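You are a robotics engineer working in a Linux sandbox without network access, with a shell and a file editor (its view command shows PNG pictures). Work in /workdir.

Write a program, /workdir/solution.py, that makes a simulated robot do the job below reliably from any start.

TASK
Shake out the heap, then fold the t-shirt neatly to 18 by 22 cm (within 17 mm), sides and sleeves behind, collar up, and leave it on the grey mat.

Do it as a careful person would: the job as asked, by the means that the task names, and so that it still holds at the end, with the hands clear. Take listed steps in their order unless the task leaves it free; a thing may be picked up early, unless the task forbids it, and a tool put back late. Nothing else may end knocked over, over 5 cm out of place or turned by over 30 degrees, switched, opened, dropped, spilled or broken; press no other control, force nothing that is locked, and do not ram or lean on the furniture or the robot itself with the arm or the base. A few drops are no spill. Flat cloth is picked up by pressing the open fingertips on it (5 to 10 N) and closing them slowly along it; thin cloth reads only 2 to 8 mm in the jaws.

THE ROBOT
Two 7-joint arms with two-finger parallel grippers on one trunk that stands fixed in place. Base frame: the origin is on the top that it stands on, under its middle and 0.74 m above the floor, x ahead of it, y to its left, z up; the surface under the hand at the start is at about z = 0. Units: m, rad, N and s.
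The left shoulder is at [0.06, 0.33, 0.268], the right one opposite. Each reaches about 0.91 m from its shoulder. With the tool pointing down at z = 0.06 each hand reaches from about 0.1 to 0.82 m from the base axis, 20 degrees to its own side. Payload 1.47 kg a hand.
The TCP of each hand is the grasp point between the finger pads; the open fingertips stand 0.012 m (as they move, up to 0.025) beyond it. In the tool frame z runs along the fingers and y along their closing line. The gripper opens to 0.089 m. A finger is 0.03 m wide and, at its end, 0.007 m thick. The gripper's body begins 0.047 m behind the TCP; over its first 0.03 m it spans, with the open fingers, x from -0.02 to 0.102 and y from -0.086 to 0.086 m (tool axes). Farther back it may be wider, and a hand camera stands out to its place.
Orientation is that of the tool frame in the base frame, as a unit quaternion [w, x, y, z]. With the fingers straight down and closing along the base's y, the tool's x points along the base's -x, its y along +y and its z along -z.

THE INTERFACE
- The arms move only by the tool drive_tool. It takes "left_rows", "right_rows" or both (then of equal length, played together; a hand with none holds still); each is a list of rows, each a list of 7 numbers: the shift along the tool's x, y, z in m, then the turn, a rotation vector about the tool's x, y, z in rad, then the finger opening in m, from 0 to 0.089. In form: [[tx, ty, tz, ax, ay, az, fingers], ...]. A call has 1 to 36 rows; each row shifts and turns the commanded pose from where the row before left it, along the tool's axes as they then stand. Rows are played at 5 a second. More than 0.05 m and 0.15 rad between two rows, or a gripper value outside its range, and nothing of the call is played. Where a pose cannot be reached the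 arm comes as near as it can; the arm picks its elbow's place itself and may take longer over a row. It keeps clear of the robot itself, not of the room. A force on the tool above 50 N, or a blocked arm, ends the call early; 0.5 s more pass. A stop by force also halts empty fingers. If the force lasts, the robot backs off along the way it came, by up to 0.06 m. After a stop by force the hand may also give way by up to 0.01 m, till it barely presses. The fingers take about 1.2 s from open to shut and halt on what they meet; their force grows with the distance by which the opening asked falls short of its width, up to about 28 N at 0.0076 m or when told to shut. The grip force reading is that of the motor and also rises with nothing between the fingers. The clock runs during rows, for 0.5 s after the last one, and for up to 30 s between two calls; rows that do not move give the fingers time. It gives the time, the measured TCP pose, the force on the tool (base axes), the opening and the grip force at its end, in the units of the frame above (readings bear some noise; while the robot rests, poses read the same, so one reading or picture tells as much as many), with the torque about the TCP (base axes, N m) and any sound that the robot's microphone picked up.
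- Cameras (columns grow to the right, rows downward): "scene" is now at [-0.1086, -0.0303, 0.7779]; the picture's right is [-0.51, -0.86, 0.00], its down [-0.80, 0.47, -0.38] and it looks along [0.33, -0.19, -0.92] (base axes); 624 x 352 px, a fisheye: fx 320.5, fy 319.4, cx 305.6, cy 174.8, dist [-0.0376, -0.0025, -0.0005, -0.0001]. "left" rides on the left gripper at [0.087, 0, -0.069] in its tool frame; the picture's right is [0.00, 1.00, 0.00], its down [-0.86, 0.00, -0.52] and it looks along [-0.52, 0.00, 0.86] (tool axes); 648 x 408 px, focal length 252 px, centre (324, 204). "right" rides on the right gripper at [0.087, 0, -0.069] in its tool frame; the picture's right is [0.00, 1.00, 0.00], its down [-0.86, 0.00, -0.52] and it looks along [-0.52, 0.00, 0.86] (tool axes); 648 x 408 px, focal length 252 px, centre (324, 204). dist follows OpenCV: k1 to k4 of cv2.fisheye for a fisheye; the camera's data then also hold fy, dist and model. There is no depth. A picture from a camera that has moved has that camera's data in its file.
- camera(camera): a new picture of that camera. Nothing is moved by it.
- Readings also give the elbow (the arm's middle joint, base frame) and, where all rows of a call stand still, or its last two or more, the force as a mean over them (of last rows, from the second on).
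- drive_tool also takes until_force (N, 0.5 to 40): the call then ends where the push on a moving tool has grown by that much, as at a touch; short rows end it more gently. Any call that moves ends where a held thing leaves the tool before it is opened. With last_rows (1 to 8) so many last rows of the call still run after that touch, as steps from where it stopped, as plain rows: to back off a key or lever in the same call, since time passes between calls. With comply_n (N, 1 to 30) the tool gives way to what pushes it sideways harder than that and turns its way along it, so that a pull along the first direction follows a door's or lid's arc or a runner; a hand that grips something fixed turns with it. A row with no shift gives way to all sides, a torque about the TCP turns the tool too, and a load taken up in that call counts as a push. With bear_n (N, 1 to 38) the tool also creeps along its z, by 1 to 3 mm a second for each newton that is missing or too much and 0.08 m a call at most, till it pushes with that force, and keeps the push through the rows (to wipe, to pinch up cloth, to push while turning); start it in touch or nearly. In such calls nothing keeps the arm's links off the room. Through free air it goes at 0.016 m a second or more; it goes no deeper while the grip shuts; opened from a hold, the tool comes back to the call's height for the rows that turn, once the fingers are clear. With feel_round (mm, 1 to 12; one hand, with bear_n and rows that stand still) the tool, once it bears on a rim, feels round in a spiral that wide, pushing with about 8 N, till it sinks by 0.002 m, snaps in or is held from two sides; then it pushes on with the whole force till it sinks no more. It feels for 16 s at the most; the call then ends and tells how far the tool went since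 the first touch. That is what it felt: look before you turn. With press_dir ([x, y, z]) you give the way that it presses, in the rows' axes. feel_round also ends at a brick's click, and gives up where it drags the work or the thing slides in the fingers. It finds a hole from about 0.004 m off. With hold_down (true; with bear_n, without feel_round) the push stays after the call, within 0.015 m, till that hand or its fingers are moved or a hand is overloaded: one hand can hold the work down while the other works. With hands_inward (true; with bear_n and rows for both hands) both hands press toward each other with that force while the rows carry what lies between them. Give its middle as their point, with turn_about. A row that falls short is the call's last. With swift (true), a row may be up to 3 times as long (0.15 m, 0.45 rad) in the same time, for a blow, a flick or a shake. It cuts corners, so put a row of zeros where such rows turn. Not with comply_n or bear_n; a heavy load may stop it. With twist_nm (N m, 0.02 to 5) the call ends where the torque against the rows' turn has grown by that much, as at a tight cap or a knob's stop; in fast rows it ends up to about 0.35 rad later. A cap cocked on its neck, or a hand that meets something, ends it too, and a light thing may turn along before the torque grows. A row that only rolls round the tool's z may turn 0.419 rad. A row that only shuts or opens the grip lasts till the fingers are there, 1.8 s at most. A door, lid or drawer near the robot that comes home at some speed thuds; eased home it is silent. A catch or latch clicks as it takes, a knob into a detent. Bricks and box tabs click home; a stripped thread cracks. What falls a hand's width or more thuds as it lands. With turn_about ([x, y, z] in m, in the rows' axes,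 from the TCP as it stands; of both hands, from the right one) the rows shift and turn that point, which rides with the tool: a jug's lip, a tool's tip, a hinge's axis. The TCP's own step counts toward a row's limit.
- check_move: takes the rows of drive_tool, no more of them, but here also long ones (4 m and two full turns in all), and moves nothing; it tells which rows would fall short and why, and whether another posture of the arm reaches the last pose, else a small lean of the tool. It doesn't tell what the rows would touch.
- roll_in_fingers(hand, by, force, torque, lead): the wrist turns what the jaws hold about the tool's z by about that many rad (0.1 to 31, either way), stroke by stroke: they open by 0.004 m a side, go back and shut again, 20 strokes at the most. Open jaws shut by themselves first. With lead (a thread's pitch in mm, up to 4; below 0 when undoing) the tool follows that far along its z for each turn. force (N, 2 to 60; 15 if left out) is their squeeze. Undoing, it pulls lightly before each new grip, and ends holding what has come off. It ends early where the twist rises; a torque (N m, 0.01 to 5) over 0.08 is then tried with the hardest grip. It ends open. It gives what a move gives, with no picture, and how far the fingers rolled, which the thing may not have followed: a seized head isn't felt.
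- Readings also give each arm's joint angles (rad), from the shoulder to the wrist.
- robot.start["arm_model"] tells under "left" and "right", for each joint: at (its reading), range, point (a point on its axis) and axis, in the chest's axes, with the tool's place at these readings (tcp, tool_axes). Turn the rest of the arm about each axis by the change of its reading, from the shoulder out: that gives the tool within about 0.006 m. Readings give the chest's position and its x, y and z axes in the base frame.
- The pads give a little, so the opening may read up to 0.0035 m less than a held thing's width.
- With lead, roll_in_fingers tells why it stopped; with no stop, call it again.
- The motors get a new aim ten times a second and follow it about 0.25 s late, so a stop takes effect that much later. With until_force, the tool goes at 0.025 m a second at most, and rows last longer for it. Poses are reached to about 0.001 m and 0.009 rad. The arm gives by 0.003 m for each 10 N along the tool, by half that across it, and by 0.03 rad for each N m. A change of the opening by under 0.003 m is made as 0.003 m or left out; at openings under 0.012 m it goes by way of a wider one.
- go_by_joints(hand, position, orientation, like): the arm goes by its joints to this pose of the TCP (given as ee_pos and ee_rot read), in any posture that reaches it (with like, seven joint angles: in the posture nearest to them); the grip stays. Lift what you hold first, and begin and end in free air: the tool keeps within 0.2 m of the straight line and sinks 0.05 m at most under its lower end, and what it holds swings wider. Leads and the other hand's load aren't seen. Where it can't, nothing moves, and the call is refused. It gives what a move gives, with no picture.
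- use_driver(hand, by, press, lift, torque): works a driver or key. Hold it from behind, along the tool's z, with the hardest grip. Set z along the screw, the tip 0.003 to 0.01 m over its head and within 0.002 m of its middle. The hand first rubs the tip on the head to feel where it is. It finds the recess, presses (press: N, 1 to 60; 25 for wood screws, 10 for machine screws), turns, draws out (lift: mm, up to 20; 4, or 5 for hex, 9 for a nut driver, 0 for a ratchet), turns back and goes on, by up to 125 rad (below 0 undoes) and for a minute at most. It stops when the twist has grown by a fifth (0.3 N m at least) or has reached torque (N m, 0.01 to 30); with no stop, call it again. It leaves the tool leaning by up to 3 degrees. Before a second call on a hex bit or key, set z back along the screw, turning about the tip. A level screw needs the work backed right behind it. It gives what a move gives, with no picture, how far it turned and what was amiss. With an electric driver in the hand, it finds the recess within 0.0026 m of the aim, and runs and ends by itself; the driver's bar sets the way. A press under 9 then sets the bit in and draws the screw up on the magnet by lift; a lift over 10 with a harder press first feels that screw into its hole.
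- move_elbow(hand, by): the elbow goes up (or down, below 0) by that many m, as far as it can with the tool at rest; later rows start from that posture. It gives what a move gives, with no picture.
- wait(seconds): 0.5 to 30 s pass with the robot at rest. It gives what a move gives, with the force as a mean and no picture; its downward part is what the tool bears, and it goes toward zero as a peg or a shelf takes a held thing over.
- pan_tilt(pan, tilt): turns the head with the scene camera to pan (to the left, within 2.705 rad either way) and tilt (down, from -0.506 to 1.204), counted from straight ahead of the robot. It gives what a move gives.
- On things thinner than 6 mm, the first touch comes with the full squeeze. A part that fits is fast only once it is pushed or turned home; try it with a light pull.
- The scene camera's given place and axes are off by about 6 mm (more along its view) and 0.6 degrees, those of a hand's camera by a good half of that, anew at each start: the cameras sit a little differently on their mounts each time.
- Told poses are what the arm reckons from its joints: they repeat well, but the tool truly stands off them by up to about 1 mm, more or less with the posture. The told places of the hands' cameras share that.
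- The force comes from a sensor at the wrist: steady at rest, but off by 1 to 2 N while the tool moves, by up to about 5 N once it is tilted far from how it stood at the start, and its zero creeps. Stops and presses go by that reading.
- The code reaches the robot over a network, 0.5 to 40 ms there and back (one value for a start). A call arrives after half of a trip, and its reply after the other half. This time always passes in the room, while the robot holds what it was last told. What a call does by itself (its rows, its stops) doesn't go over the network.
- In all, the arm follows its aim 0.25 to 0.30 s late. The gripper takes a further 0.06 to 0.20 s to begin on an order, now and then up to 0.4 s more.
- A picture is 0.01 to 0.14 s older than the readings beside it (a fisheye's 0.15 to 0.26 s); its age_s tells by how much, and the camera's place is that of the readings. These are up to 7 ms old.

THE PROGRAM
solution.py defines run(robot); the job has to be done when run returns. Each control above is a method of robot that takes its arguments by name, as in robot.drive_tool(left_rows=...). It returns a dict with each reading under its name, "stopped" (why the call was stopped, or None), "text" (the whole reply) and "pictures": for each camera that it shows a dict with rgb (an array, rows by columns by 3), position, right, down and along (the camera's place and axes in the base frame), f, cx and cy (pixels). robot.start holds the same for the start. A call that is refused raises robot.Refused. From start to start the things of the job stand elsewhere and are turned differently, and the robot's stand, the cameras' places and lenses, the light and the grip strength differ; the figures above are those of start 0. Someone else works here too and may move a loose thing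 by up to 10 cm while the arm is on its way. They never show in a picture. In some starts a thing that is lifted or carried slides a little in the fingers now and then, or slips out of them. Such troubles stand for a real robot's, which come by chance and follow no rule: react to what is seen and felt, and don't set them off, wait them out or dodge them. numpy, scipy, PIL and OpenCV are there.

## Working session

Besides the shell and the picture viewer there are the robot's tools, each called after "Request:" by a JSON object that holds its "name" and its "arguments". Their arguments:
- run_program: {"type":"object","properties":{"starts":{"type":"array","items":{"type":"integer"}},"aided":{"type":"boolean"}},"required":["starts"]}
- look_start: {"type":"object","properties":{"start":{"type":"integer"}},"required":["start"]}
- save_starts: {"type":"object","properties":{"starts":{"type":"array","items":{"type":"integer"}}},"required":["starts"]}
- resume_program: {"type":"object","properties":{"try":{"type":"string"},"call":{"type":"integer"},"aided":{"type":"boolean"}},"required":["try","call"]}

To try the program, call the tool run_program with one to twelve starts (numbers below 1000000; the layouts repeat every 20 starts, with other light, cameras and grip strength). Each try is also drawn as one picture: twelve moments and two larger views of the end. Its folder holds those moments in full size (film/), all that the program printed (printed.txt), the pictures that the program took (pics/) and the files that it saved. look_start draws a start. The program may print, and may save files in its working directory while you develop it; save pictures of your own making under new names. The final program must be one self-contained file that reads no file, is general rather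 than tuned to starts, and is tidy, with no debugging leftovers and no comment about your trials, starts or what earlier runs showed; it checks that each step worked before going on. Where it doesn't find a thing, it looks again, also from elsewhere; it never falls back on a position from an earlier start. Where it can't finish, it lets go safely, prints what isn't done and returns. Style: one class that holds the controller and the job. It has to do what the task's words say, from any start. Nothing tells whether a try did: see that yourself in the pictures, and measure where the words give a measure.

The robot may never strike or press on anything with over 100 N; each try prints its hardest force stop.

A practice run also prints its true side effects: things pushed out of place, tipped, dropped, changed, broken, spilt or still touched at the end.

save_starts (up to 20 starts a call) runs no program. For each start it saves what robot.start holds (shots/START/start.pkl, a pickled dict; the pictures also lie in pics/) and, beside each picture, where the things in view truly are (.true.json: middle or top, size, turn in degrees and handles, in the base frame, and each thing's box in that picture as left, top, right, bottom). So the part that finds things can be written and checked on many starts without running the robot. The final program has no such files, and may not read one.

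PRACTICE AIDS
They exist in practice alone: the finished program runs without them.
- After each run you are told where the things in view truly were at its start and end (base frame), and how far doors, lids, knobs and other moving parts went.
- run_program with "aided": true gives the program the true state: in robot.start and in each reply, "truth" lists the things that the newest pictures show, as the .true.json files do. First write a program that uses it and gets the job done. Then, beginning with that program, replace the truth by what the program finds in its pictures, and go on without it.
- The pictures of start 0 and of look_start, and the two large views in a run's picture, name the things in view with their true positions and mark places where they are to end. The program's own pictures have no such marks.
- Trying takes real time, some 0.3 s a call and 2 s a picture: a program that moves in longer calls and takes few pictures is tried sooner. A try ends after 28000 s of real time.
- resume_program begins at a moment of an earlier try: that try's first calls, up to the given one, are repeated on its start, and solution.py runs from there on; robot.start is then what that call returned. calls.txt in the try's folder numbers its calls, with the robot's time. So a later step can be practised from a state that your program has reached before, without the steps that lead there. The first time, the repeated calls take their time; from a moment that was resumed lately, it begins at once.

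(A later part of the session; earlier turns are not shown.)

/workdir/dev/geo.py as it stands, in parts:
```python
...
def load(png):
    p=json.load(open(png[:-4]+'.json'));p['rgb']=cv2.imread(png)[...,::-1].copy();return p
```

```bash
cd /workdir && cat src/b_vision.py
```

```text
# ---------------------------------------------------------------- pictures

def project(picture, points):
    offset = np.asarray(points, np.float32) - np.float32(picture["position"])
    x, y, z = (offset @ np.float32(picture[axis]) for axis in ("right", "down", "along"))
    if picture.get("model") == "fisheye":
        radius = np.hypot(x, y) + 1e-9
        angle = np.arctan2(radius, z)
        scale = angle * np.polyval([*picture["dist"][::-1], 1], angle ** 2) / radius
        scale = np.where(angle < 1.2, scale, 1e4)
    else:
        scale = 1 / np.maximum(z, 1e-4)
    return np.stack([picture["cx"] + picture["f"] * x * scale,
                     picture["cy"] + picture.get("fy", picture["f"]) * y * scale], -1).astype(np.float32)


def clear_of_fingers(picture, opening):
    """The pixels of a hand's picture that its own fingers don't cover."""
    camera = dict(picture, position=[0.087, 0, -0.069], right=[0, 1, 0], down=[-0.854, 0, -0.52],
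                  along=[-0.52, 0, 0.854])
    clear = np.ones(picture["rgb"].shape[:2], np.uint8)
    tip = 0.029 - 0.13 * opening
    for side in (1, -1):
        corners = [[x, side * (opening / 2 + y), z] for x in (-0.018, 0.018)
                   for y, z in ((-0.006, tip), (0.012, tip), (-0.006, -0.05), (0.028, -0.035))]
        cv2.fillConvexPoly(clear, cv2.convexHull(project(camera, corners).astype(np.int32)), 0)
    return clear


def from_above(picture, opening=None, height=0.005):
    """A picture laid onto the table's grid as yellowness, redness and lightness, and what it covers."""
    red, green, blue = np.moveaxis(np.log(cv2.GaussianBlur(np.float32(picture["rgb"]), (0, 0), 0.7) + 6), -1, 0)
    clear = np.ones(red.shape, np.uint8) if opening is None else clear_of_fingers(picture, opening)
    yellow = 2 * green - red - blue
    others = yellow[(yellow < 0.3) & (clear > 0)]
    yellow -= np.median(others) if others.size else 0
    pixels = project(picture, np.dstack([GRID, np.full(GRID.shape[:2], height)]))
    layers = (cv2.remap(np.float32(layer), pixels, None, cv2.INTER_LINEAR) for layer in (yellow, red - blue, green, clear))
    yellow, red, light, seen = layers
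    return SimpleNamespace(yellow=yellow, red=red, light=light, seen=seen > 0.99)


def opened(mask, size):
    return cv2.morphologyEx(mask.astype(np.uint8), cv2.MORPH_OPEN, np.ones((size, size), np.uint8)) > 0


def find_shirt(view):
    """The largest yellow patch of a view, or None."""
    yellow = opened((view.yellow > 0.28) & view.seen, 2)
    contours = cv2.findContours(yellow.astype(np.uint8), cv2.RETR_EXTERNAL, cv2.CHAIN_APPROX_NONE)[0]
    contour = max(contours, key=cv2.contourArea, default=None)
    if contour is None or cv2.contourArea(contour) * CELL ** 2 < 0.002:
        return None
    mask = cv2.drawContours(np.zeros(yellow.shape, np.uint8), [contour], 0, 1, -1) > 0
    edge = contour[:, 0, ::-1] * CELL + GRID_CORNER
    printed = opened(mask & (view.red < np.median(view.red[mask]) - 1.2), 3)
    outside = distance_from(mask) - distance_from(~mask)
    return SimpleNamespace(mask=mask, edge=edge, cells=GRID[mask], area=mask.sum() * CELL ** 2,
                           middle=(edge.min(0) + edge.max(0)) / 2, print=GRID[printed],
                           outside=cv2.GaussianBlur(outside, (0, 0), 0.7),
                           whole=sample(distance_from(~view.seen), edge).min() > 0.005)


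def misfit(shirt, frame, part):
    """How far, on average, a part of the shirt's pattern is from the outline seen."""
    points, normals = OUTLINE[part], NORMALS[part]
    errors = [abs(sample(shirt.outside, place(frame, points + step * normals)) - step) for step in (-0.005, 0.005)]
    return np.minimum((errors[0] + errors[1]) / 2, 0.015).mean(-1)


def fit_pattern(shirt, part):
    """The frame at which a part of the pattern lies best on the outline seen, and its misfit."""
    part = np.flatnonzero(part)
    angles = np.arange(0, 2 * np.pi, np.radians(6))
    frames = np.array([[*point, angle] for point in shirt.edge[::3] for angle in angles])
    frames[:, :2] -= turned(frames, OUTLINE[part[len(part) // 2], None])[:, 0]
    rough = misfit(shirt, frames, part[::1 + len(part) // 40])
    pivot = OUTLINE[part].mean(0)[None]

    def about_pivot(change, start):
        frame = start + change * [1, 1, 5]
        frame[:2] += (turned(start, pivot) - turned(frame, pivot))[0]
        return frame

    fits = []
    for start in frames[np.argsort(rough)[:8]]:
        found = optimize.minimize(lambda change: misfit(shirt, about_pivot(change, start), part), np.zeros(3),
                                  method="Nelder-Mead",
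                                  options=dict(initial_simplex=0.005 * np.eye(4, 3), xatol=3e-4, fatol=1e-5))
        fits.append((about_pivot(found.x, start), found.fun))
    return min(fits, key=lambda fit: fit[1])


def find_tips(shirt):
    """The corners that stick out of the outline: where to pinch each, its direction and how blunt it is."""
    hull = cv2.convexHull(np.float32(shirt.edge))[:, 0]
    tips = []
    for point in hull:
        near = shirt.cells[norm(shirt.cells - point) < 0.04]
        direction = heading(point - near.mean(0))
        tips.append(SimpleNamespace(point=point - 0.012 * unit(direction), direction=direction,
                                    blunt=len(near) * CELL ** 2 / (np.pi * 0.04 ** 2)))
    kept = []
    for tip in sorted(tips, key=lambda tip: tip.blunt):
        if all(norm(tip.point - other.point) > 0.04 for other in kept):
            kept.append(tip)
    return kept


def against_mat(view):
    """Redness and lightness of a view compared with those of the mat, on which the robot stands."""
    ahead = view.seen & (view.yellow < 0.2) & (GRID[..., 0] > 0.09) & (norm(GRID) < 0.24)
    if ahead.sum() < 300:
        return None
    return view.red - np.median(view.red[ahead]), view.light - np.median(view.light[ahead])


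def map_table(views):
    """Boxes of the mat, of the table and of the room that the arms may use. Later views count more."""
    red, light, yellow = np.zeros((3, *GRID.shape[:2]), np.float32)
    for view in views:
        colours = against_mat(view)
        if colours:
            red[view.seen], light[view.seen] = (layer[view.seen] for layer in colours)
            yellow[view.seen] = view.yellow[view.seen]
    wood = opened((red > 0.23) & (light > np.maximum(0.4 - 2.4 * red, -1.0)), 2)
    wood[[0, -1]] = wood[:, [0, -1]] = False
    grey = opened((abs(red) < 0.14) & (abs(light) < 0.4), 3)
    rim = GRID[wood & (distance_from(~wood) < 1.5 * CELL) & (yellow < 0.1)]
    angles = np.radians(np.arange(0, 90, 0.5))
    bins = np.arange(-1.5, 1.5, 0.008)
    frame = np.array([0.18, 0, max(angles, key=lambda angle: sum(
        (np.histogram(rim @ unit(angle + turn), bins)[0] ** 2).sum() for turn in (0, np.pi / 2)))])

    pieces = ndimage.label(wood)[0]
    mat = ndimage.label(grey)[0]
    mat = mat == np.argmax(np.bincount(mat[norm(GRID - frame[:2]) < 0.2])[1:]) + 1
    wood &= np.isin(pieces, pieces[distance_from(mat) < 0.015])

    steps = np.arange(0, 1.1, CELL)
    ends = np.zeros((3, 2, 2))
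    for axis, (side, sign) in itertools.product((0, 1), enumerate((-1, 1))):
        rays = np.stack(np.meshgrid(sign * steps, np.arange(-0.55, 0.55, 0.005)), -1)
        rays = place(frame, rays[..., ::-1] if axis else rays)
        on_wood, on_mat, dark = (sample(np.float32(layer), rays) > 0.5
                                 for layer in (wood & (yellow < 0.2), mat, light < -0.35))
        index = np.arange(len(rays))
        first, last = on_wood.argmax(1), len(steps) - 1 - on_wood[:, ::-1].argmax(1)
        beside_mat = (first > 8) & on_mat[index, first - 8]
        outermost = on_wood.any(1)
        outermost &= abs(last - np.quantile(last[outermost], 0.8)) < 15
        floor = np.mean([dark[i, last[i] + 30:last[i] + 120].sum() / 90 for i in index[outermost]]) > 0.2
        table = np.median(steps[last[outermost]]) + CELL
        rim = np.median(steps[first[beside_mat]]) if beside_mat.any() else table
        ends[:, side, axis] = sign * np.array([rim, table, table + 0.5 * floor])
    return [SimpleNamespace(frame=frame, low=low, high=high) for low, high in ends]
```

```bash
cd /workdir && cat src/c_job.py
```

```text
# ---------------------------------------------------------------- paths, in the shirt's frame

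def arc(start, end, yaw, rise, drop, count):
    """Poses that carry a pinched point over a fold and bring it down again."""
    angles = np.linspace(0, np.pi, count)
    part = (1 - np.cos(angles)) / 2
    path = np.zeros((count, 6))
    path[:, :2] = np.asarray(start) + part[:, None] * (np.asarray(end) - start)
    path[:, 2] = TOUCH + rise * np.sin(angles) + drop * part
    path[:, 3] = yaw
    return path


def side_fold(side, line, cuff, hem, count=4):
    """The paths of the cuff and of the side seam near the hem in a fold along across = side * line."""
    paths = []
    for across, along in (cuff, hem):
        reach = side * across - line
        paths.append(arc((across, along), (side * (line - reach + V['short']), along), V['side_yaw'],
                         0.85 * reach, V['side_drop'], count))
    return paths


def lay_profile(depth):
    """Distance from the end and height of hands that lay down cloth that hangs so deep."""
    return np.array([[depth + 0.05, depth + TOUCH + 0.03], [depth - 0.04, depth + TOUCH - 0.025],
                     [0.6 * depth - 0.01, 0.6 * depth + TOUCH], [0.3 * depth + 0.015, 0.3 * depth + TOUCH + 0.015],
                     [0.04, TOUCH + 0.035], [0, TOUCH + V['lay_drop']]])


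def overall(margins):
    """One figure for several clearances: the least counts most."""
    margins = np.minimum(np.stack(np.broadcast_arrays(*margins)), COMFORT)
    return margins.min(0) + 0.1 * (margins.mean(0) - margins.min(0))


PACKAGE = np.array([[-WIDTH / 2, 0], [WIDTH / 2, 0], [WIDTH / 2, LENGTH], [-WIDTH / 2, LENGTH]])


class Setback(Exception):
    """A step didn't go as planned; the hands let go and the shirt is looked at anew."""


class ShirtFolder:
    def __init__(self, robot):
        self.robot = robot
        self.reading = robot.start
        self.pose = {hand: REST[hand].copy() for hand in HANDS}
        self.opening = {hand: WIDE for hand in HANDS}
        self.random = np.random.default_rng(0)
        self.mat = self.table = self.room = self.shirt = None
        self.clutter = np.zeros(GRID.shape[:2], bool)
        self.from_clutter = distance_from(self.clutter)
        self.expected = None

    # ------------------------------------------------------------ controls

    def call(self, control, **arguments):
        try:
            reply = getattr(self.robot, control)(**arguments)
        except self.robot.Refused as refusal:
            raise Setback(f"{control} was refused: {refusal}")
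        self.reading = reply
        if reply["stopped"]:
            for hand in HANDS:
                self.pose[hand][:3] = self.position(hand)
                self.pose[hand][3] += wrap(heading(self.rotation(hand).apply([1, 0, 0])) - self.pose[hand][3])
            raise Setback(reply["stopped"])
        return reply

    def position(self, hand):
        return np.array(self.reading[hand + "_ee_pos"])

    def rotation(self, hand):
        return Rotation.from_quat(np.roll(self.reading[hand + "_ee_rot"], -1))

    def view(self, camera, height=0.005):
        picture = self.call("camera", camera=camera)["pictures"][camera]
        return from_above(picture, self.opening.get(camera), height)

    def play(self, paths, **options):
        """Plays one row for each pose of the hands' paths, pausing for the elbows when an arm swings far."""
        paths = {hand: np.array(path) for hand, path in paths.items()}
        swung = np.max([np.cumsum(abs(np.diff(heading(np.vstack([self.pose[hand], path])[:, :2] - SHOULDER[hand]))))
                        for hand, path in paths.items()], 0)
        pieces = np.ceil(max(swung[-1] / 0.8, 0.1))
        piece = np.ceil(swung / (swung[-1] + 1e-6) * pieces).clip(1) + np.arange(len(swung)) // 36
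        for number in np.unique(piece) if not options else [None]:
            rows = {}
            for hand, path in paths.items():
                position, rotation = self.position(hand), self.rotation(hand)
                rows[hand + "_rows"] = []
                for pose in path if options else path[piece == number]:
                    goal = orientation(hand, pose)
                    row = [*rotation.inv().apply(pose[:3] - position), *(rotation.inv() * goal).as_rotvec()]
                    rows[hand + "_rows"].append([*map(float, row), self.opening[hand]])
                    position, rotation, self.pose[hand] = pose[:3], goal, pose.copy()
            self.call("drive_tool", **rows, **options)
            for hand in paths:
                if norm(self.position(hand) - self.pose[hand][:3]) > 0.025:
                    raise Setback(f"the {hand} hand fell short")
                aside = (self.reading[hand + "_elbow"][:2] - SHOULDER[hand]) @ unit(heading(self.pose[hand][:2] - SHOULDER[hand]) + np.pi / 2)
                if abs(aside) > 0.07 and self.pose[hand][2] > 0.06:
                    self.call("move_elbow", hand=hand, by=0.1)
                    self.note('elbow', hand, aside, self.reading[hand + "_elbow"], self.pose[hand])

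    def move(self, paths, step=0.045, **options):
        """Moves the hands together through the poses of their paths, in rows that aren't too long."""
        dense = {hand: [] for hand in paths}
        last = {hand: (self.position(hand), self.rotation(hand)) for hand in paths}
        starts = {hand: np.r_[self.position(hand), self.pose[hand][3:]] for hand in paths}
        for goals in zip(*paths.values()):
            for count in range(1, 120):
                legs = {hand: np.linspace(starts[hand], goal, count + 1)[1:] for hand, goal in zip(paths, goals)}
                turns = {hand: Rotation.concatenate([last[hand][1]] + [orientation(hand, pose) for pose in leg])
                         for hand, leg in legs.items()}
                if all(norm(leg[0, :3] - last[hand][0]) <= step
                       and (turns[hand][:-1].inv() * turns[hand][1:]).magnitude().max() < 0.135
                       for hand, leg in legs.items()):
                    break
            for hand, leg in legs.items():
                dense[hand] += list(leg)
                starts[hand], last[hand] = leg[-1], (leg[-1, :3], turns[hand][-1])
        self.play(dense, **options)

    def at_height(self, hands, height):
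        return {hand: [np.r_[self.pose[hand][:2], height, self.pose[hand][3:]]] for hand in hands}

    def straighten(self, hand):
        """Brings an arm to rest in its plain posture."""
        self.call("go_by_joints", hand=hand, position=REST[hand][:3].tolist(), like=PLAIN_POSTURE,
                  orientation=np.roll(orientation(hand, REST[hand]).as_quat(), 1).tolist())
        self.pose[hand] = REST[hand].copy()

    def swing(self, hand, start, goal, count=10):
        """A path through free air that keeps its distance from the arm's own base."""
        offsets = np.array([start[:2], goal[:2]]) - SHOULDER[hand]
        path = np.linspace(start, goal, count)
        path[:, :2] = SHOULDER[hand] + np.linspace(*norm(offsets), count)[:, None] * unit(np.linspace(*heading(offsets), count))
        return path

    def travel(self, goals):
        """Takes empty hands to these poses, and the other one to rest, by the clearest of a few ways."""
        goals = {**REST, **goals}
        mixed = [{**self.pose, hand: pose} for hand in HANDS for pose in (goals[hand], REST[hand])]
        ways = [[goals]] + [[halfway, goals] for halfway in mixed] + [[REST, goals]]
        ways += [[REST, {**REST, hand: goals[hand]}, goals] for hand in HANDS]

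        def paths(way):
            stops = [self.pose] + way
            return {hand: np.vstack([self.swing(hand, a[hand], b[hand])[1:] for a, b in zip(stops, stops[1:])])
                    for hand in HANDS}

        def gap(way):
            return min(between_arms(*paths(way).values()).min(), between_arms(*goals.values()) - 1e-3, 0.02)

        chosen = paths(max(ways, key=gap))
        chosen = {hand: path for hand, path in chosen.items() if abs(path - self.pose[hand]).max() > 1e-3}
        if chosen:
            self.move({hand: path[2::3] for hand, path in chosen.items()})

    # ------------------------------------------------------------ what is clear

    def clearance(self, plan):
        """For each step of a plan (hand: poses), how far the arms stay from limits, walls and each other."""
        margins = [between_arms(plan["left"], plan["right"])] if len(plan) == 2 else []
        for hand, pose in plan.items():
            discs, elbow, reach = arm_discs(hand, pose)
            posts = norm(discs[..., :4, None, :] - POSTS[:, :2]) - DISC_RADII[:4, None] - POSTS[:, 2]
            posts[..., 2:] += 0.2 * np.maximum(pose[..., 2] - 0.05, 0)[..., None, None]
            margins += [reach, posts.min((-1, -2)), norm(elbow - [-0.07, 0]) - 0.14,
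                        (inside(self.room, discs) - DISC_RADII).min(-1), inside(self.room, elbow) - 0.1,
                        0.15 * (WRIST_RANGE - abs(wrist_angle(hand, pose)))]
        return np.min(np.broadcast_arrays(*margins), 0)

    def ground(self, points):
        """How far cloth at these points lies from the table's edges, the robot and other things."""
        posts = (norm(points[..., None, :] - POSTS[:, :2]) - POSTS[:, 2]).min(-1)
        return np.minimum(np.minimum(inside(self.table, points), posts), sample(self.from_clutter, points) - 0.04)

    def grips(self, frame, paths, flips=(0, np.pi)):
        """Every way of giving these paths to the hands, each with its clearance."""
        paths = [place_poses(frame, path) for path in paths]
        on_table = np.min([inside(self.table, path[..., 0, :2]) - 0.02 for path in paths], 0)
        for hands in itertools.permutations(HANDS, len(paths)):
            for turns in itertools.product(flips, repeat=len(paths)):
                plan = {hand: unwound(hand, path, turn) for hand, path, turn in zip(hands, paths, turns)}
                twist = sum(abs(wrist_angle(hand, path[..., 0, :])) for hand, path in plan.items())
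                margin = np.minimum(self.clearance(plan).min(-1), on_table)
                yield plan, np.minimum(margin, COMFORT) - 0.0005 * twist

    def best_grip(self, frame, paths, flips=(0, np.pi)):
        return max(self.grips(frame, paths, flips), key=lambda grip: grip[1])

    def grip_margin(self, frames, paths):
        return np.max([margin for _, margin in self.grips(frames, paths)], 0)

    def search(self, footprint, score):
        """The frame, among those at which a footprint lies on the table, that scores best."""
        frames = self.random.uniform([0.08, -0.55, -np.pi], [0.75, 0.65, np.pi], (40000, 3))
        points = place(frames, footprint)
        rough = np.minimum(self.ground(points), points[..., 0] - 0.05).min(-1)
        frames = frames[rough >= min(-0.02, np.sort(rough)[-400])][:1200]
        for spread in (0.025, 0.012, 0.005):
            best = frames[np.argsort(-score(frames))[:10]]
            frames = np.vstack([best, np.repeat(best, 20, 0) + self.random.normal(0, spread, (200, 3)) * [1, 1, 4]])
        scores = score(frames)
        return frames[scores.argmax()], scores.max()

    # ------------------------------------------------------------ looking

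    def survey(self):
        """Looks round with the head, and returns its views."""
        views = []
        for pan in (1.1, -1.1, 0.0):
            self.call("pan_tilt", pan=pan, tilt=1.0)
            views.append(self.view("scene", 0.0))
        return views

    def look_down(self, point, height=0.005):
        """A view from high above a point of the table."""
        options = []
        for hand in HANDS:
            offset = point - SHOULDER[hand]
            out = unit(heading(offset))
            pose = np.r_[SHOULDER[hand] + np.clip(norm(offset) - 0.02, 0.37, 0.62) * out, 0.48, heading(out), 0.45 * out]
            margin = min(self.clearance({**REST, hand: pose}), 0.02)
            options.append((margin - 0.02 * abs(norm(offset) - 0.5), hand, pose))
        _, hand, pose = max(options, key=lambda option: option[0])
        self.opening = {hand: WIDE for hand in HANDS}
        self.travel({hand: pose})
        return self.view(hand, height)

    def note_clutter(self, view, shirt):
        colours = against_mat(view)
        if colours:
            seen = view.seen & (inside(self.table, GRID) > 0)
            other = opened((colours[0] < -0.35) & seen & ~(shirt.mask if shirt else False), 4)
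            self.clutter[seen] = (other & (norm(GRID) > 0.1))[seen]
            self.from_clutter = distance_from(self.clutter)

    def places_to_look(self):
        """Where the shirt is expected, then where the head sees it, then all over the table."""
        if self.expected is not None:
            yield self.expected
        self.travel({})
        for view in self.survey():
            view.seen &= inside(self.table, GRID) > -0.1
            shirt = find_shirt(view)
            if shirt:
                yield shirt.middle
        for across in (-0.55, 0.55, 0.0):
            yield np.array([0.35, across])

    def look(self):
        """Finds the shirt and sees all of it from above."""
        for point in self.places_to_look():
            for _ in range(3):
                view = self.look_down(point)
                view.seen &= inside(self.table, GRID) > -0.2
                shirt = find_shirt(view)
                self.note_clutter(view, shirt)
                if shirt is None or shirt.whole or norm(shirt.middle - point) < 0.02:
                    break
                point = shirt.middle
            if shirt:
                self.shirt, self.expected = shirt, shirt.middle
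                return shirt
        raise Setback("the shirt is nowhere to be seen")

    def shift_seen(self, hand, point):
        """By how much the cloth round a point lies otherwise under the hand than it did from high above."""
        view = self.view(hand)
        near = (norm(GRID - point) < 0.06) & view.seen
        cells, yellow = GRID[near][::3], sample(np.float32(view.yellow > 0.28), GRID[near][::3]) > 0.5
        shifts = np.mgrid[-8:9, -8:9].reshape(2, -1).T * CELL
        wrong = ((sample(self.shirt.outside, cells - shifts[:, None]) < 0) != yellow).mean(1)
        best = np.argmin(wrong + 1.5 * norm(shifts))
        self.note('hover', hand, shifts[best], wrong[best], wrong[len(shifts) // 2])
        if wrong[best] > 0.15:
            raise Setback("the shirt no longer lies where it was seen")
        return shifts[best]

    # ------------------------------------------------------------ handling cloth

    def pinch(self, poses):
        """Presses the open fingertips on the cloth at these poses and closes them slowly."""
        self.opening.update({hand: V['span'] for hand in poses})
        self.travel({hand: np.r_[pose[:2], HOVER, pose[3:]] for hand, pose in poses.items()})
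        shifts = {hand: self.shift_seen(hand, pose[:2]) for hand, pose in poses.items()}
        self.move({hand: [np.r_[pose[:2] + shifts[hand], height, pose[3:]] for height in (0.07, TOUCH + 0.006)]
                   for hand, pose in poses.items()})
        rows = [[0.0] * 6 + [V['span'] * part] for part in (1, 1, 0.75, 0.5, 0.25, 0, 0)]
        self.opening.update({hand: 0.0 for hand in poses})
        self.call("drive_tool", **{hand + "_rows": rows for hand in poses}, bear_n=6)
        self.check_held(poses)

    def check_held(self, hands):
        self.note('held', [self.reading[hand + "_opening"] for hand in hands])
        for hand in hands:
            if self.reading[hand + "_opening"] < 0.0006:
                raise Setback(f"the {hand} hand holds no cloth")

    def release(self, hands):
        self.opening.update({hand: V['span'] + 0.005 for hand in hands})
        self.move({hand: [self.pose[hand]] * 2 for hand in hands})
        self.move(self.at_height(hands, max(HOVER, *(self.pose[hand][2] + 0.03 for hand in hands))))

    def shake(self, hands, stroke):
        jerk = np.r_[stroke, 0, 0, 0]
        self.play({hand: [self.pose[hand] + part * jerk for part in (1, 1, 0, 0, 1, 1, 0, 0)] for hand in hands}, swift=True)
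        self.check_held(hands)

    def stretch(self, limit):
        """Draws the hands apart until the cloth between them is taut, and returns their distance."""
        while True:
            line = (self.pose["left"] - self.pose["right"])[:2]
            pull = (np.subtract(self.reading["right_ft_force"], self.reading["left_ft_force"]))[:2] @ line / norm(line) / 2
            self.note('stretch', norm(line), pull)
            if pull > 2 or norm(line) > limit:
                return norm(line)
            step = np.r_[line / norm(line) * (0.015 if pull < 0.7 else 0.005), 0, 0, 0, 0]
            self.move({"left": [self.pose["left"] + step], "right": [self.pose["right"] - step]})

    def let_go(self):
        """Lowers whatever the hands hold onto the table, opens them and brings them to rest."""
        holding = [hand for hand in HANDS if self.opening[hand] == 0 and self.reading[hand + "_opening"] > 0.0006]
        steps = [lambda: self.lower(holding), lambda: self.release(HANDS), lambda: self.travel({})]
        for step in steps + [lambda hand=hand: self.straighten(hand) for hand in HANDS]:
            try:
                step()
            except Setback as setback:
                print("While letting go:", setback)

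    def lower(self, hands):
        if hands and max(self.pose[hand][2] for hand in hands) > HOVER:
            middle = np.mean([self.pose[hand][:2] for hand in hands], 0)
            shifts = np.mgrid[-15:16, -15:16].reshape(2, -1).T * 0.02
            plan = {hand: np.array([np.r_[self.pose[hand][:2] + shift * (hand in hands), 0.1, self.pose[hand][3:]]
                                    for shift in shifts]) for hand in HANDS}
            worth = np.minimum(self.ground(middle + shifts), 0.2) + 10 * np.minimum(self.clearance(plan), 0)
            best = np.argmax(worth - 0.05 * norm(shifts))
            self.move({hand: [np.r_[plan[hand][best, :2], self.pose[hand][2:]], plan[hand][best]] for hand in hands})
            self.expected = middle + shifts[best]

    # ------------------------------------------------------------ shaking out and laying down

    def carrying(self, hold, frames, width, start):
        """The hands' paths from the start, by the place for shaking, to a held edge laid down at these frames.

        The cloth trails along the frame's heading; hold.side tells on which side of it the first hand is."""
        profile = lay_profile(hold.depth)
        profile = np.vstack([[0.55 * hold.depth, min(hold.depth + 0.13, 0.57)], profile])
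        centres = place(frames, profile[:, :1] * [0, 1])
        heights = np.broadcast_to(profile[:, 1], centres.shape[:-1])
        first = np.mean([pose[:2] for pose in start.values()], 0)
        lift = max(0.2, next(iter(start.values()))[2])
        part = np.linspace(0, 1, 5)[:-1]
        centres = np.concatenate([first + part[:, None] * (centres[..., :1, :] - first), centres], -2)
        heights = np.concatenate([lift + np.sqrt(part) * (heights[..., :1] - lift), heights], -1)
        part = np.r_[part, np.ones(len(profile))]
        if len(start) == 1:
            (hand, pose), = start.items()
            yaw = heading(centres - SHOULDER[hand]) + wrist_angle(hand, pose) * (1 - part)
            return {hand: np.concatenate([centres, np.stack([heights, yaw, 0 * yaw, 0 * yaw], -1)], -1)}
        line = (start["left"] - start["right"])[:2]
        before, after = (wrap(angle - np.pi / 2) for angle in (heading(line), frames[..., 2] - hold.side * np.pi / 2))
        turn = (after - before)[..., None] * part
        half = np.where(np.arange(len(part)) < 4, norm(line), width)[:, None] / 2 * unit(heading(line) + turn)
        return {hand: np.concatenate([centres + sign * half, np.stack([heights, start[hand][3] + turn, 0 * turn, 0 * turn], -1)], -1)
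                for hand, sign in zip(HANDS, (1, -1))}

    def plan_lay(self, hold, width, start):
        """The best frame for laying down what is held, and its score."""
        def score(frames):
            plan = {**REST, **self.carrying(hold, frames, width, start)}
            for hand in start:
                twist = wrist_angle(hand, plan[hand])
                plan[hand][..., 3] -= twist - np.clip(twist, -hold.twist, hold.twist)
            return overall([self.clearance(plan).min(-1), *hold.worth(frames)])

        return self.search(hold.footprint, score)

    def shake_out(self, hold, start, frame):
        """Pinches the cloth, lifts it, shakes it out and lays it down at the frame."""
        self.pinch(start)
        width = norm((start["left"] - start["right"])[:2]) if len(start) == 2 else 0
        self.move({hand: path[:5] for hand, path in self.carrying(hold, frame, width, start).items()})
        self.shake(start, [0, 0, -0.12])
        if len(start) == 2:
            width = self.stretch(hold.width) - 0.012
            if hold.width - width > 0.06:
                again, score = self.plan_lay(hold, width, {hand: self.pose[hand] for hand in HANDS})
                frame = again if score > -0.01 else frame
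            start = {hand: self.pose[hand] for hand in HANDS}
            self.move({hand: path[1:5] for hand, path in self.carrying(hold, frame, width, start).items()})
            self.shake(start, [*(0.08 * unit(frame[2])), 0])
            self.snap('hang')
        self.move({hand: path[5:] for hand, path in self.carrying(hold, frame, width, start).items()})
        self.check_held(start)
        self.release(start)
        self.expected = place(frame, [[0, 0.45 * hold.depth]])[0]

    def hang_by_tip(self, shirt):
        """Shakes the cloth out by one corner and lays it down as a strip."""
        options = []
        for tip in find_tips(shirt):
            plan, margin = self.best_grip(np.r_[tip.point, tip.direction], [[[0, 0, height, np.pi / 2, 0, 0] for height in (TOUCH, HOVER)]])
            worth = norm(tip.point - shirt.cells.mean(0)) - 0.2 * tip.blunt + self.random.normal(0, 0.005)
            options.append((worth + min(margin, 0.02) - (margin < -0.005), {hand: path[0] for hand, path in plan.items()}))
        start = max(options, key=lambda option: option[0])[1]
        footprint = np.array([[0, 0], [0, 0.5], [-0.12, 0.3], [0.12, 0.3], [-0.08, 0.45], [0.08, 0.45]])
        ends = [[[0, along, TOUCH, np.pi / 2, 0, 0]] for along in (0, 0.48)]
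        hold = SimpleNamespace(depth=0.46, twist=2.5, footprint=footprint, worth=lambda frames: [
            self.ground(place(frames, footprint)).min(-1), self.grip_margin(frames, ends)])
        frame, score = self.plan_lay(hold, 0, start)
        self.note('tip', start, frame, score)
        self.shake_out(hold, start, frame)

    def hang_by_ends(self, shirt):
        """Shakes the cloth out by its two farthest corners, if it is long enough for that."""
        options = []
        for a, b in itertools.combinations(find_tips(shirt), 2):
            length = norm(a.point - b.point)
            if length > 0.37:
                frame = np.r_[a.point, heading(b.point - a.point)]
                plan, margin = self.best_grip(frame, [[[0, along, TOUCH, np.pi / 2, 0, 0]] for along in (0, length)])
                if margin > -0.005:
                    options.append((length - 0.1 * (a.blunt + b.blunt) + self.random.normal(0, 0.004),
                                    {hand: path[0] for hand, path in plan.items()}))
        if not options:
            return False
        start = max(options, key=lambda option: option[0])[1]
        footprint = np.array([[-0.25, 0], [0.25, 0], [-0.14, 0.3], [0.14, 0.3]])
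        plans = []
        for side in (1, -1):
            hold = SimpleNamespace(depth=0.3, width=0.52, side=side, twist=2.5, footprint=footprint, worth=lambda frames: [
                self.ground(place(frames, footprint[:2])).min(-1), 0.5 * self.ground(place(frames, footprint[2:])).min(-1) + 0.01])
            frame, score = self.plan_lay(hold, hold.width, start)
            plans.append((score - 0.005 * (np.cos(frame[2]) < 0), hold, frame))
        score, hold, frame = max(plans, key=lambda plan: plan[0])
        self.note('ends', start, frame, score, hold.side)
        self.shake_out(hold, start, frame)
        return True

    def hang_by_shoulders(self, frame, face_up):
        """Shakes the shirt out by its shoulders and lays it face down where it can be folded.

        Where that can't be reached, it is laid so that the hands can change shoulders."""
        across = V['sx']
        along = np.interp(across, HALF_OUTLINE[6:3:-1, 0], HALF_OUTLINE[6:3:-1, 1]) - V['s_in']
        paths = [[[side * across, along, TOUCH, V['s_yaw'], 0, 0]] for side in (1, -1)]
        footprint = (HALF_OUTLINE[[1, 2, 4, 6], None] * [[1, -1], [-1, -1]] + [0, along]).reshape(-1, 2)

        def shirt_frames(frames):
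            return np.concatenate([place(frames, [[0, along]])[..., 0, :], frames[..., 2:] + np.pi], -1)

        def swapped(frames, hand):
            margins = [margin for plan, margin in self.grips(shirt_frames(frames), paths) if next(iter(plan)) == hand]
            return [np.max(margins, 0), self.ground(place(frames, footprint)).min(-1) + 0.03]

        grips = sorted(self.grips(frame, paths), key=lambda grip: -grip[1])
        plans = []
        for first in HANDS:
            for plan, margin in [grip for grip in grips if next(iter(grip[0])) == first and grip[1] > -0.005][:2]:
                start = {hand: path[0] for hand, path in plan.items()}
                side = 1 if face_up == (first == "left") else -1
                hold = SimpleNamespace(depth=along, width=2 * across, side=side, twist=9, footprint=footprint,
                                       worth=lambda frames: self.fold_margins(shirt_frames(frames)))
                plans.append((*self.plan_lay(hold, hold.width, start), hold, start))
                if plans[-1][1] > 0.015:
                    break
        if not plans:
            return False
        if max(plan[1] for plan in plans) < -0.005:
            start = {hand: path[0] for hand, path in grips[0][0].items()}
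            for side in (1, -1):
                hold = SimpleNamespace(depth=along, width=2 * across, side=side, twist=9, footprint=footprint,
                                       worth=lambda frames, side=side: swapped(frames, HANDS[side < 0]))
                plans.append((*self.plan_lay(hold, hold.width, start), hold, start))
        self.note('shoulders', [(plan[0], plan[1], plan[2].side) for plan in plans])
        lay, score, hold, start = max(plans, key=lambda plan: plan[1])
        self.shake_out(hold, start, lay)
        return True
```

```bash
cd /workdir && cat src/d_fold.py; cat dev/off.py; cat dev/sheet.py; cat dev/looks.py; cat dev/geo.py
```

```text
    # ------------------------------------------------------------ folding

    def shift_to_mat(self, frames):
        """How far the folded shirt has to move along its axis to lie on the mat, and how well it then does."""
        shifts = np.arange(-0.14, 0.25, 0.01)
        corners = place(frames, (PACKAGE + shifts[:, None, None] * [0, 1]).reshape(-1, 2))
        margins = np.minimum(inside(self.mat, corners), self.ground(corners) - 0.04)
        margins = margins.reshape(*margins.shape[:-1], -1, 4).min(-1)
        best = np.argmax(np.minimum(margins, 0.03) - 0.05 * abs(shifts), -1)
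        return shifts[best], np.take_along_axis(margins, best[..., None], -1)[..., 0]

    def fold_margins(self, frames):
        """The clearances of all folds of a shirt that lies flat at these frames."""
        shift, on_mat = self.shift_to_mat(frames)
        moved = frames + np.concatenate([shift[..., None] * unit(frames[..., 2]), 0 * shift[..., None]], -1)
        margins = [on_mat + 0.01, COMFORT - 0.05 * abs(shift), self.ground(place(frames, OUTLINE[::10])).min(-1) + 0.03]
        for side in (1, -1):
            paths = side_fold(side, WIDTH / 2, (side * 0.215, 0.295), (side * 0.145, 0.05))
            both = self.grip_margin(frames, paths)
            margins.append(both if not V['single'] else np.maximum(both, np.minimum(*(self.grip_margin(frames, [path]) for path in paths)) - 0.01))
        margins.append(self.grip_margin(frames, [[[side * 0.068, 0.41, TOUCH, np.pi * (side < 0), 0, 0]] for side in (1, -1)]))
        margins.append(self.grip_margin(moved, [[[side * 0.068, along, height, np.pi * (side < 0), 0, 0]
                                                 for along, height in ((0.26, 0.24), (0.12, 0.15), (0.02, TOUCH))] for side in (1, -1)]))
        return margins

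import sys,glob,json,time,pickle,os;sys.path.insert(0,'dev')
from geo import load
V=dict(short=.015,side_yaw=1.5708,side_drop=.01,lay_drop=.004,span=.04,sx=.14,s_in=.012,s_yaw=0.,single=False)
exec(''.join(open(f).read() for f in sorted(glob.glob('src/[a-d]_*.py'))))
np.set_printoptions(precision=3,suppress=True,linewidth=170)
MATS={1:(.195,.02,-90),3:(.145,-.13,-90),11:(.195,.12,-90),4:(-.011,-.088,45),14:(.06,-.088,45),0:(.06,-.018,45),2:(.131,-.018,45),9:(.131,.053,45),5:(.202,.053,45)}
class Fake: start={}
def setup(s):
    f=ShirtFolder(Fake);f.note=lambda *a:print('   ',*a);x,y,a=MATS[s];fr=np.array([x,y,np.radians(a)+np.pi/2])
    B=lambda lo,hi:SimpleNamespace(frame=fr,low=np.array(lo),high=np.array(hi))
    f.mat=B([-.43,-.27],[.43,.27]);f.table=B([-.66,-.29],[.66,.56]);f.room=B([-.66,-.79],[1.16,.56])
    if a<0: f.clutter=(abs(GRID[...,0]-(x+.1))<.11)&(GRID[...,1]>y+.28)&(GRID[...,1]<y+.55);f.from_clutter=distance_from(f.clutter)
    return f
import sys,glob,cv2,numpy as np,os
def sheet(files,out,cols=3,w=624):
    ims=[]
    for f in files:
        im=cv2.imread(f);h=int(w*408/648);s=min(w/im.shape[1],h/im.shape[0]);im=cv2.resize(im,None,fx=s,fy=s,interpolation=cv2.INTER_AREA)
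        c=np.zeros((h,w,3),np.uint8);c[:im.shape[0],:im.shape[1]]=im[:h,:w]
        cv2.putText(c,f.split('/')[1][4:]+' '+os.path.basename(f)[:-4],(5,20),0,.6,(0,255,0),2);ims.append(c)
    while len(ims)%cols:ims.append(ims[0]*0)
    cv2.imwrite(out,np.vstack([np.hstack(ims[j:j+cols]) for j in range(0,len(ims),cols)]))
if __name__=='__main__':
    F=[f for p in sys.argv[3:] for f in sorted(glob.glob(p)) if '/000_' not in f]
    sheet(F,'pics/s.png',int(sys.argv[1]),int(sys.argv[2]));print(len(F))
import sys,glob,cv2,numpy as np,os
sys.path.insert(0,'dev')
from geo import *
rows=[]
for r in sys.argv[2:]:
    F=[f for f in sorted(glob.glob(r+'/pics/*.png')) if 'scene' not in f and '/000_' not in f]
    ims=[]
    for f in F:
        p=load(f)
        if p['position'][2]<.4:continue
        im=top(p,.12,.68,-.42,.3,.0015)[...,::-1].copy();cv2.putText(im,r[9:]+' '+os.path.basename(f)[:-4],(5,20),0,.6,(0,255,0),2);ims.append(im)
    ims=(ims+[ims[0]*0]*4)[:4];rows.append(np.hstack(ims))
cv2.imwrite(sys.argv[1],np.vstack(rows))
import numpy as np, cv2, json, pickle
def project(pic,P):
    d=np.asarray(P,float)-np.asarray(pic['position'])
    x=d@np.asarray(pic['right']);y=d@np.asarray(pic['down']);z=d@np.asarray(pic['along'])
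    if pic.get('model')=='fisheye':
        r=np.hypot(x,y)+1e-12;th=np.arctan2(r,z);k=pic['dist'];t2=th*th
        td=th*(1+t2*(k[0]+t2*(k[1]+t2*(k[2]+t2*k[3]))))
        u=pic['cx']+pic['f']*td*x/r;v=pic['cy']+pic['fy']*td*y/r
        u=np.where(th<1.4,u,-1e4)
    else:
        zz=np.where(z>1e-3,z,1e-6);u=pic['cx']+pic['f']*x/zz;v=pic['cy']+pic['f']*y/zz
    return np.stack([u,v],-1)
def top(pic,x0=-.4,x1=.8,y0=-.8,y1=.8,res=.003,z=0):
    xs=np.arange(x1,x0,-res);ys=np.arange(y1,y0,-res)
    X,Y=np.meshgrid(xs,ys,indexing='ij')
    uv=project(pic,np.stack([X,Y,X*0+z],-1)).astype(np.float32)
    return cv2.remap(pic['rgb'],uv[...,0],uv[...,1],cv2.INTER_LINEAR)
def load(png):
    p=json.load(open(png[:-4]+'.json'));p['rgb']=cv2.imread(png)[...,::-1].copy();return p
```

```bash
cd /workdir && cat runs/005_start1/printed.txt | tail -20; python3 - <<'E'
import pickle,json,glob
s=pickle.load(open('shots/1/start.pkl','rb'))
print({k:(v if k not in('pictures','arm_model','text') else '...') for k,v in s.items()})
print(open(glob.glob('shots/1/pics/*scene.true.json')[0]).read()[:1500])
E
cat dev/t.py
```

```text
   stretch 0.275 0.05
   stretch 0.314 2.25
   stretch 0.326 4.75
stretched t=113.5 real=1016
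    left [0.36  0.102 0.48 ] op 0.0035 gf 22.9 F [-0.2, -4.6, -0.2] q [ 0.201 -0.234  0.354  1.529  0.086  1.829 -1.002]
    right [ 0.36  -0.224  0.48 ] op 0.0035 gf 23.3 F [0.0, 4.9, -0.7] q [ 1.316 -0.539 -0.583  1.674 -0.298  1.915 -0.873]
     {'name': 'yellow t-shirt', 'centre': [0.357, -0.061, 0.259], 'corners': [[0.38, -0.232, 0.214], [0.393, 0.117, 0.128], [0.332, 0.104, 0.119], [0.324, -0.244, 0.124]], 'top_z': 0.474, 'own_corners': [[0.362, 0.12, 0.463], [0.361, -0.236, 0.46], [0.378, -0.232, 0.123], [0.389, 0.111, 0.13]], 'lies_open': 0.11, 'neck': [0.364, -0.061, 0.066]}
shaken t=116.6 real=1042
    left [0.36  0.089 0.48 ] op 0.0035 gf 23.4 F [-0.3, -0.3, 0.0] q [ 0.194 -0.206  0.396  1.504  0.077  1.829 -0.967]
    right [ 0.36  -0.209  0.48 ] op 0.0035 gf 23.0 F [0.2, 0.0, -0.7] q [ 1.332 -0.515 -0.579  1.665 -0.29   1.904 -0.85 ]
     {'name': 'yellow t-shirt', 'centre': [0.38, -0.062, 0.253], 'corners': [[0.407, -0.248, 0.122], [0.436, 0.102, 0.135], [0.359, 0.107, 0.464], [0.359, -0.223, 0.443]], 'top_z': 0.473, 'own_corners': [[0.361, 0.107, 0.463], [0.361, -0.222, 0.46], [0.429, -0.221, 0.123], [0.44, 0.079, 0.134]], 'lies_open': 0.16, 'neck': [0.38, -0.062, 0.059]}
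laid t=120.7 real=1078
    left [0.239 0.096 0.05 ] op 0.0035 gf 23.2 F [-0.2, -1.3, 0.1] q [ 0.389 -0.234  0.59   2.857  0.271  0.497 -0.846]
    right [ 0.24  -0.215  0.049] op 0.0035 gf 23.1 F [-0.1, 1.6, -0.1] q [ 1.049 -0.646 -0.728  3.101 -0.695  0.675 -0.56 ]
     {'name': 'yellow t-shirt', 'centre': [0.422, -0.059, 0.009], 'corners': [[0.24, -0.228, 0.023], [0.515, -0.285, 0.004], [0.528, 0.177, 0.008], [0.239, 0.114, 0.035]], 'top_z': 0.042, 'own_corners': [[0.241, 0.114, 0.034], [0.241, -0.228, 0.028], [0.515, -0.285, 0.004], [0.528, 0.162, 0.011]], 'lies_open': 0.79, 'neck': [0.545, -0.065, 0.002]}
look t=129.0 real=1102
    left [0.346 0.009 0.322] op 0.0888 gf 0.2 F [-0.4, 0.5, 0.1] q [ 0.115 -0.592  0.595  2.351  0.487  0.922 -0.37 ]
    right [ 0.33  -0.396  0.299] op 0.05 gf 0.1 F [-0.1, 0.3, -0.2] q [ 0.529 -0.848 -0.522  2.417 -0.382  1.504  0.187]
     {'name': 'yellow t-shirt', 'centre': [0.419, -0.057, 0.006], 'corners': [[0.516, -0.286, 0.004], [0.528, 0.177, 0.009], [0.2, 0.103, 0.01], [0.192, -0.204, 0.01]], 'top_z': 0.038, 'own_corners': [[0.207, 0.105, 0.02], [0.198, -0.207, 0.017], [0.516, -0.286, 0.004], [0.528, 0.162, 0.011]], 'lies_open': 0.88, 'neck': [0.545, -0.066, 0.002]}
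area 0.131052
{'stopped': None, 'text': '...', 'time': 0.0, 'left_ee_pos': [0.4619, -0.0216, 0.3121], 'left_ee_rot': [-0.001, 0.002, 1.0, 0.001], 'left_ft_force': [0.0, 0.0, 0.0], 'left_wrist_torque': [0.0, 0.0, 0.0], 'left_opening': 0.0888, 'left_grasp_force': 0.0, 'left_joint angles': [0.494, 0.197, 0.255, 1.562, -0.051, 1.389, -2.391], 'left_elbow': [0.148, 0.267, 0.5451], 'right_ee_pos': [0.2816, -0.434, 0.2334], 'right_ee_rot': [0.0, 0.001, 1.0, 0.001], 'right_ft_force': [0.0, 0.0, 0.0], 'right_wrist_torque': [0.0, 0.0, 0.0], 'right_opening': 0.0888, 'right_grasp_force': 0.0, 'right_joint angles': [-0.895, -0.894, 0.358, 2.683, 0.286, 1.33, 2.409], 'right_elbow': [-0.0491, -0.164, 0.49], 'chest position': [0.0001, 0.0002, 0.2681], 'chest axes': [[1.0, -0.0004, 0.0], [0.0004, 1.0, 0.0], [0.0, 0.0, 1.0]], 'head pan, tilt': [-0.014, 1.201], 'pictures': '...', 'arm_model': '...'}
{"time_s": 0.0, "things": [{"name": "grey mat", "top": [0.195, 0.02, 0.0], "size": [0.86, 0.54], "yaw": -90.0}, {"name": "yellow t-shirt", "centre": [0.336, -0.485, 0.032], "corners": [[0.272, -0.574, 0.002], [0.446, -0.435, 0.004], [0.404, -0.396, 0.004], [0.21, -0.508, 0.009]], "top_z": 0.112, "own_corners": [[0.345, -0.406, 0.001], [0.339, -0.479, 0.001], [0.228, -0.513, 0.001], [0.421, -0.446, 0.001]], "lies_open": 0.2, "neck": [0.295, -0.563, 0.005], "box": [430, 100, 484, 162]}]}
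exec(open('dev/off.py').read())
F=[f for f in sorted(glob.glob('runs/005*/pics/*.png')) if 'scene' not in f and '/000_' not in f]
ims=[]
for f in F:
    p=load(f)
    if p['position'][2]<.4:continue
    t=time.time();v=from_above(p,WIDE);s=find_shirt(v)
    fy,my=fit_pattern(s,YOKE);fw,mw=fit_pattern(s,YOKE|BODY)
    im=cv2.remap(p['rgb'],project(p,np.dstack([GRID,GRID[...,0]*0+.005])),None,1)[...,::-1].copy()
    for fr,part,c in((fy,YOKE,(0,0,255)),(fw,YOKE|BODY,(255,0,0))):
        for q in np.int32((place(fr,OUTLINE[part])-GRID_CORNER)/CELL+.5): im[q[0],q[1]]=c
    for tp in find_tips(s):
        q=np.int32((tp.point-GRID_CORNER)/CELL);cv2.circle(im,(int(q[1]),int(q[0])),3,(0,255,0),-1 if tp.blunt<.3 else 1)
    im=im[540:270:-1,640:320:-1].copy()
    cv2.putText(im,'%s y%.1f w%.1f a%.3f p%d %d'%(f[14:16],my*1e3,mw*1e3,s.area,len(s.print),s.whole),(3,14),0,.5,(255,255,255),1);ims.append(im)
print(len(ims),time.time()-t)
while len(ims)%6:ims.append(ims[0]*0)
cv2.imwrite('pics/s.png',np.vstack([np.hstack(ims[j:j+6]) for j in range(0,len(ims),6)]))
```

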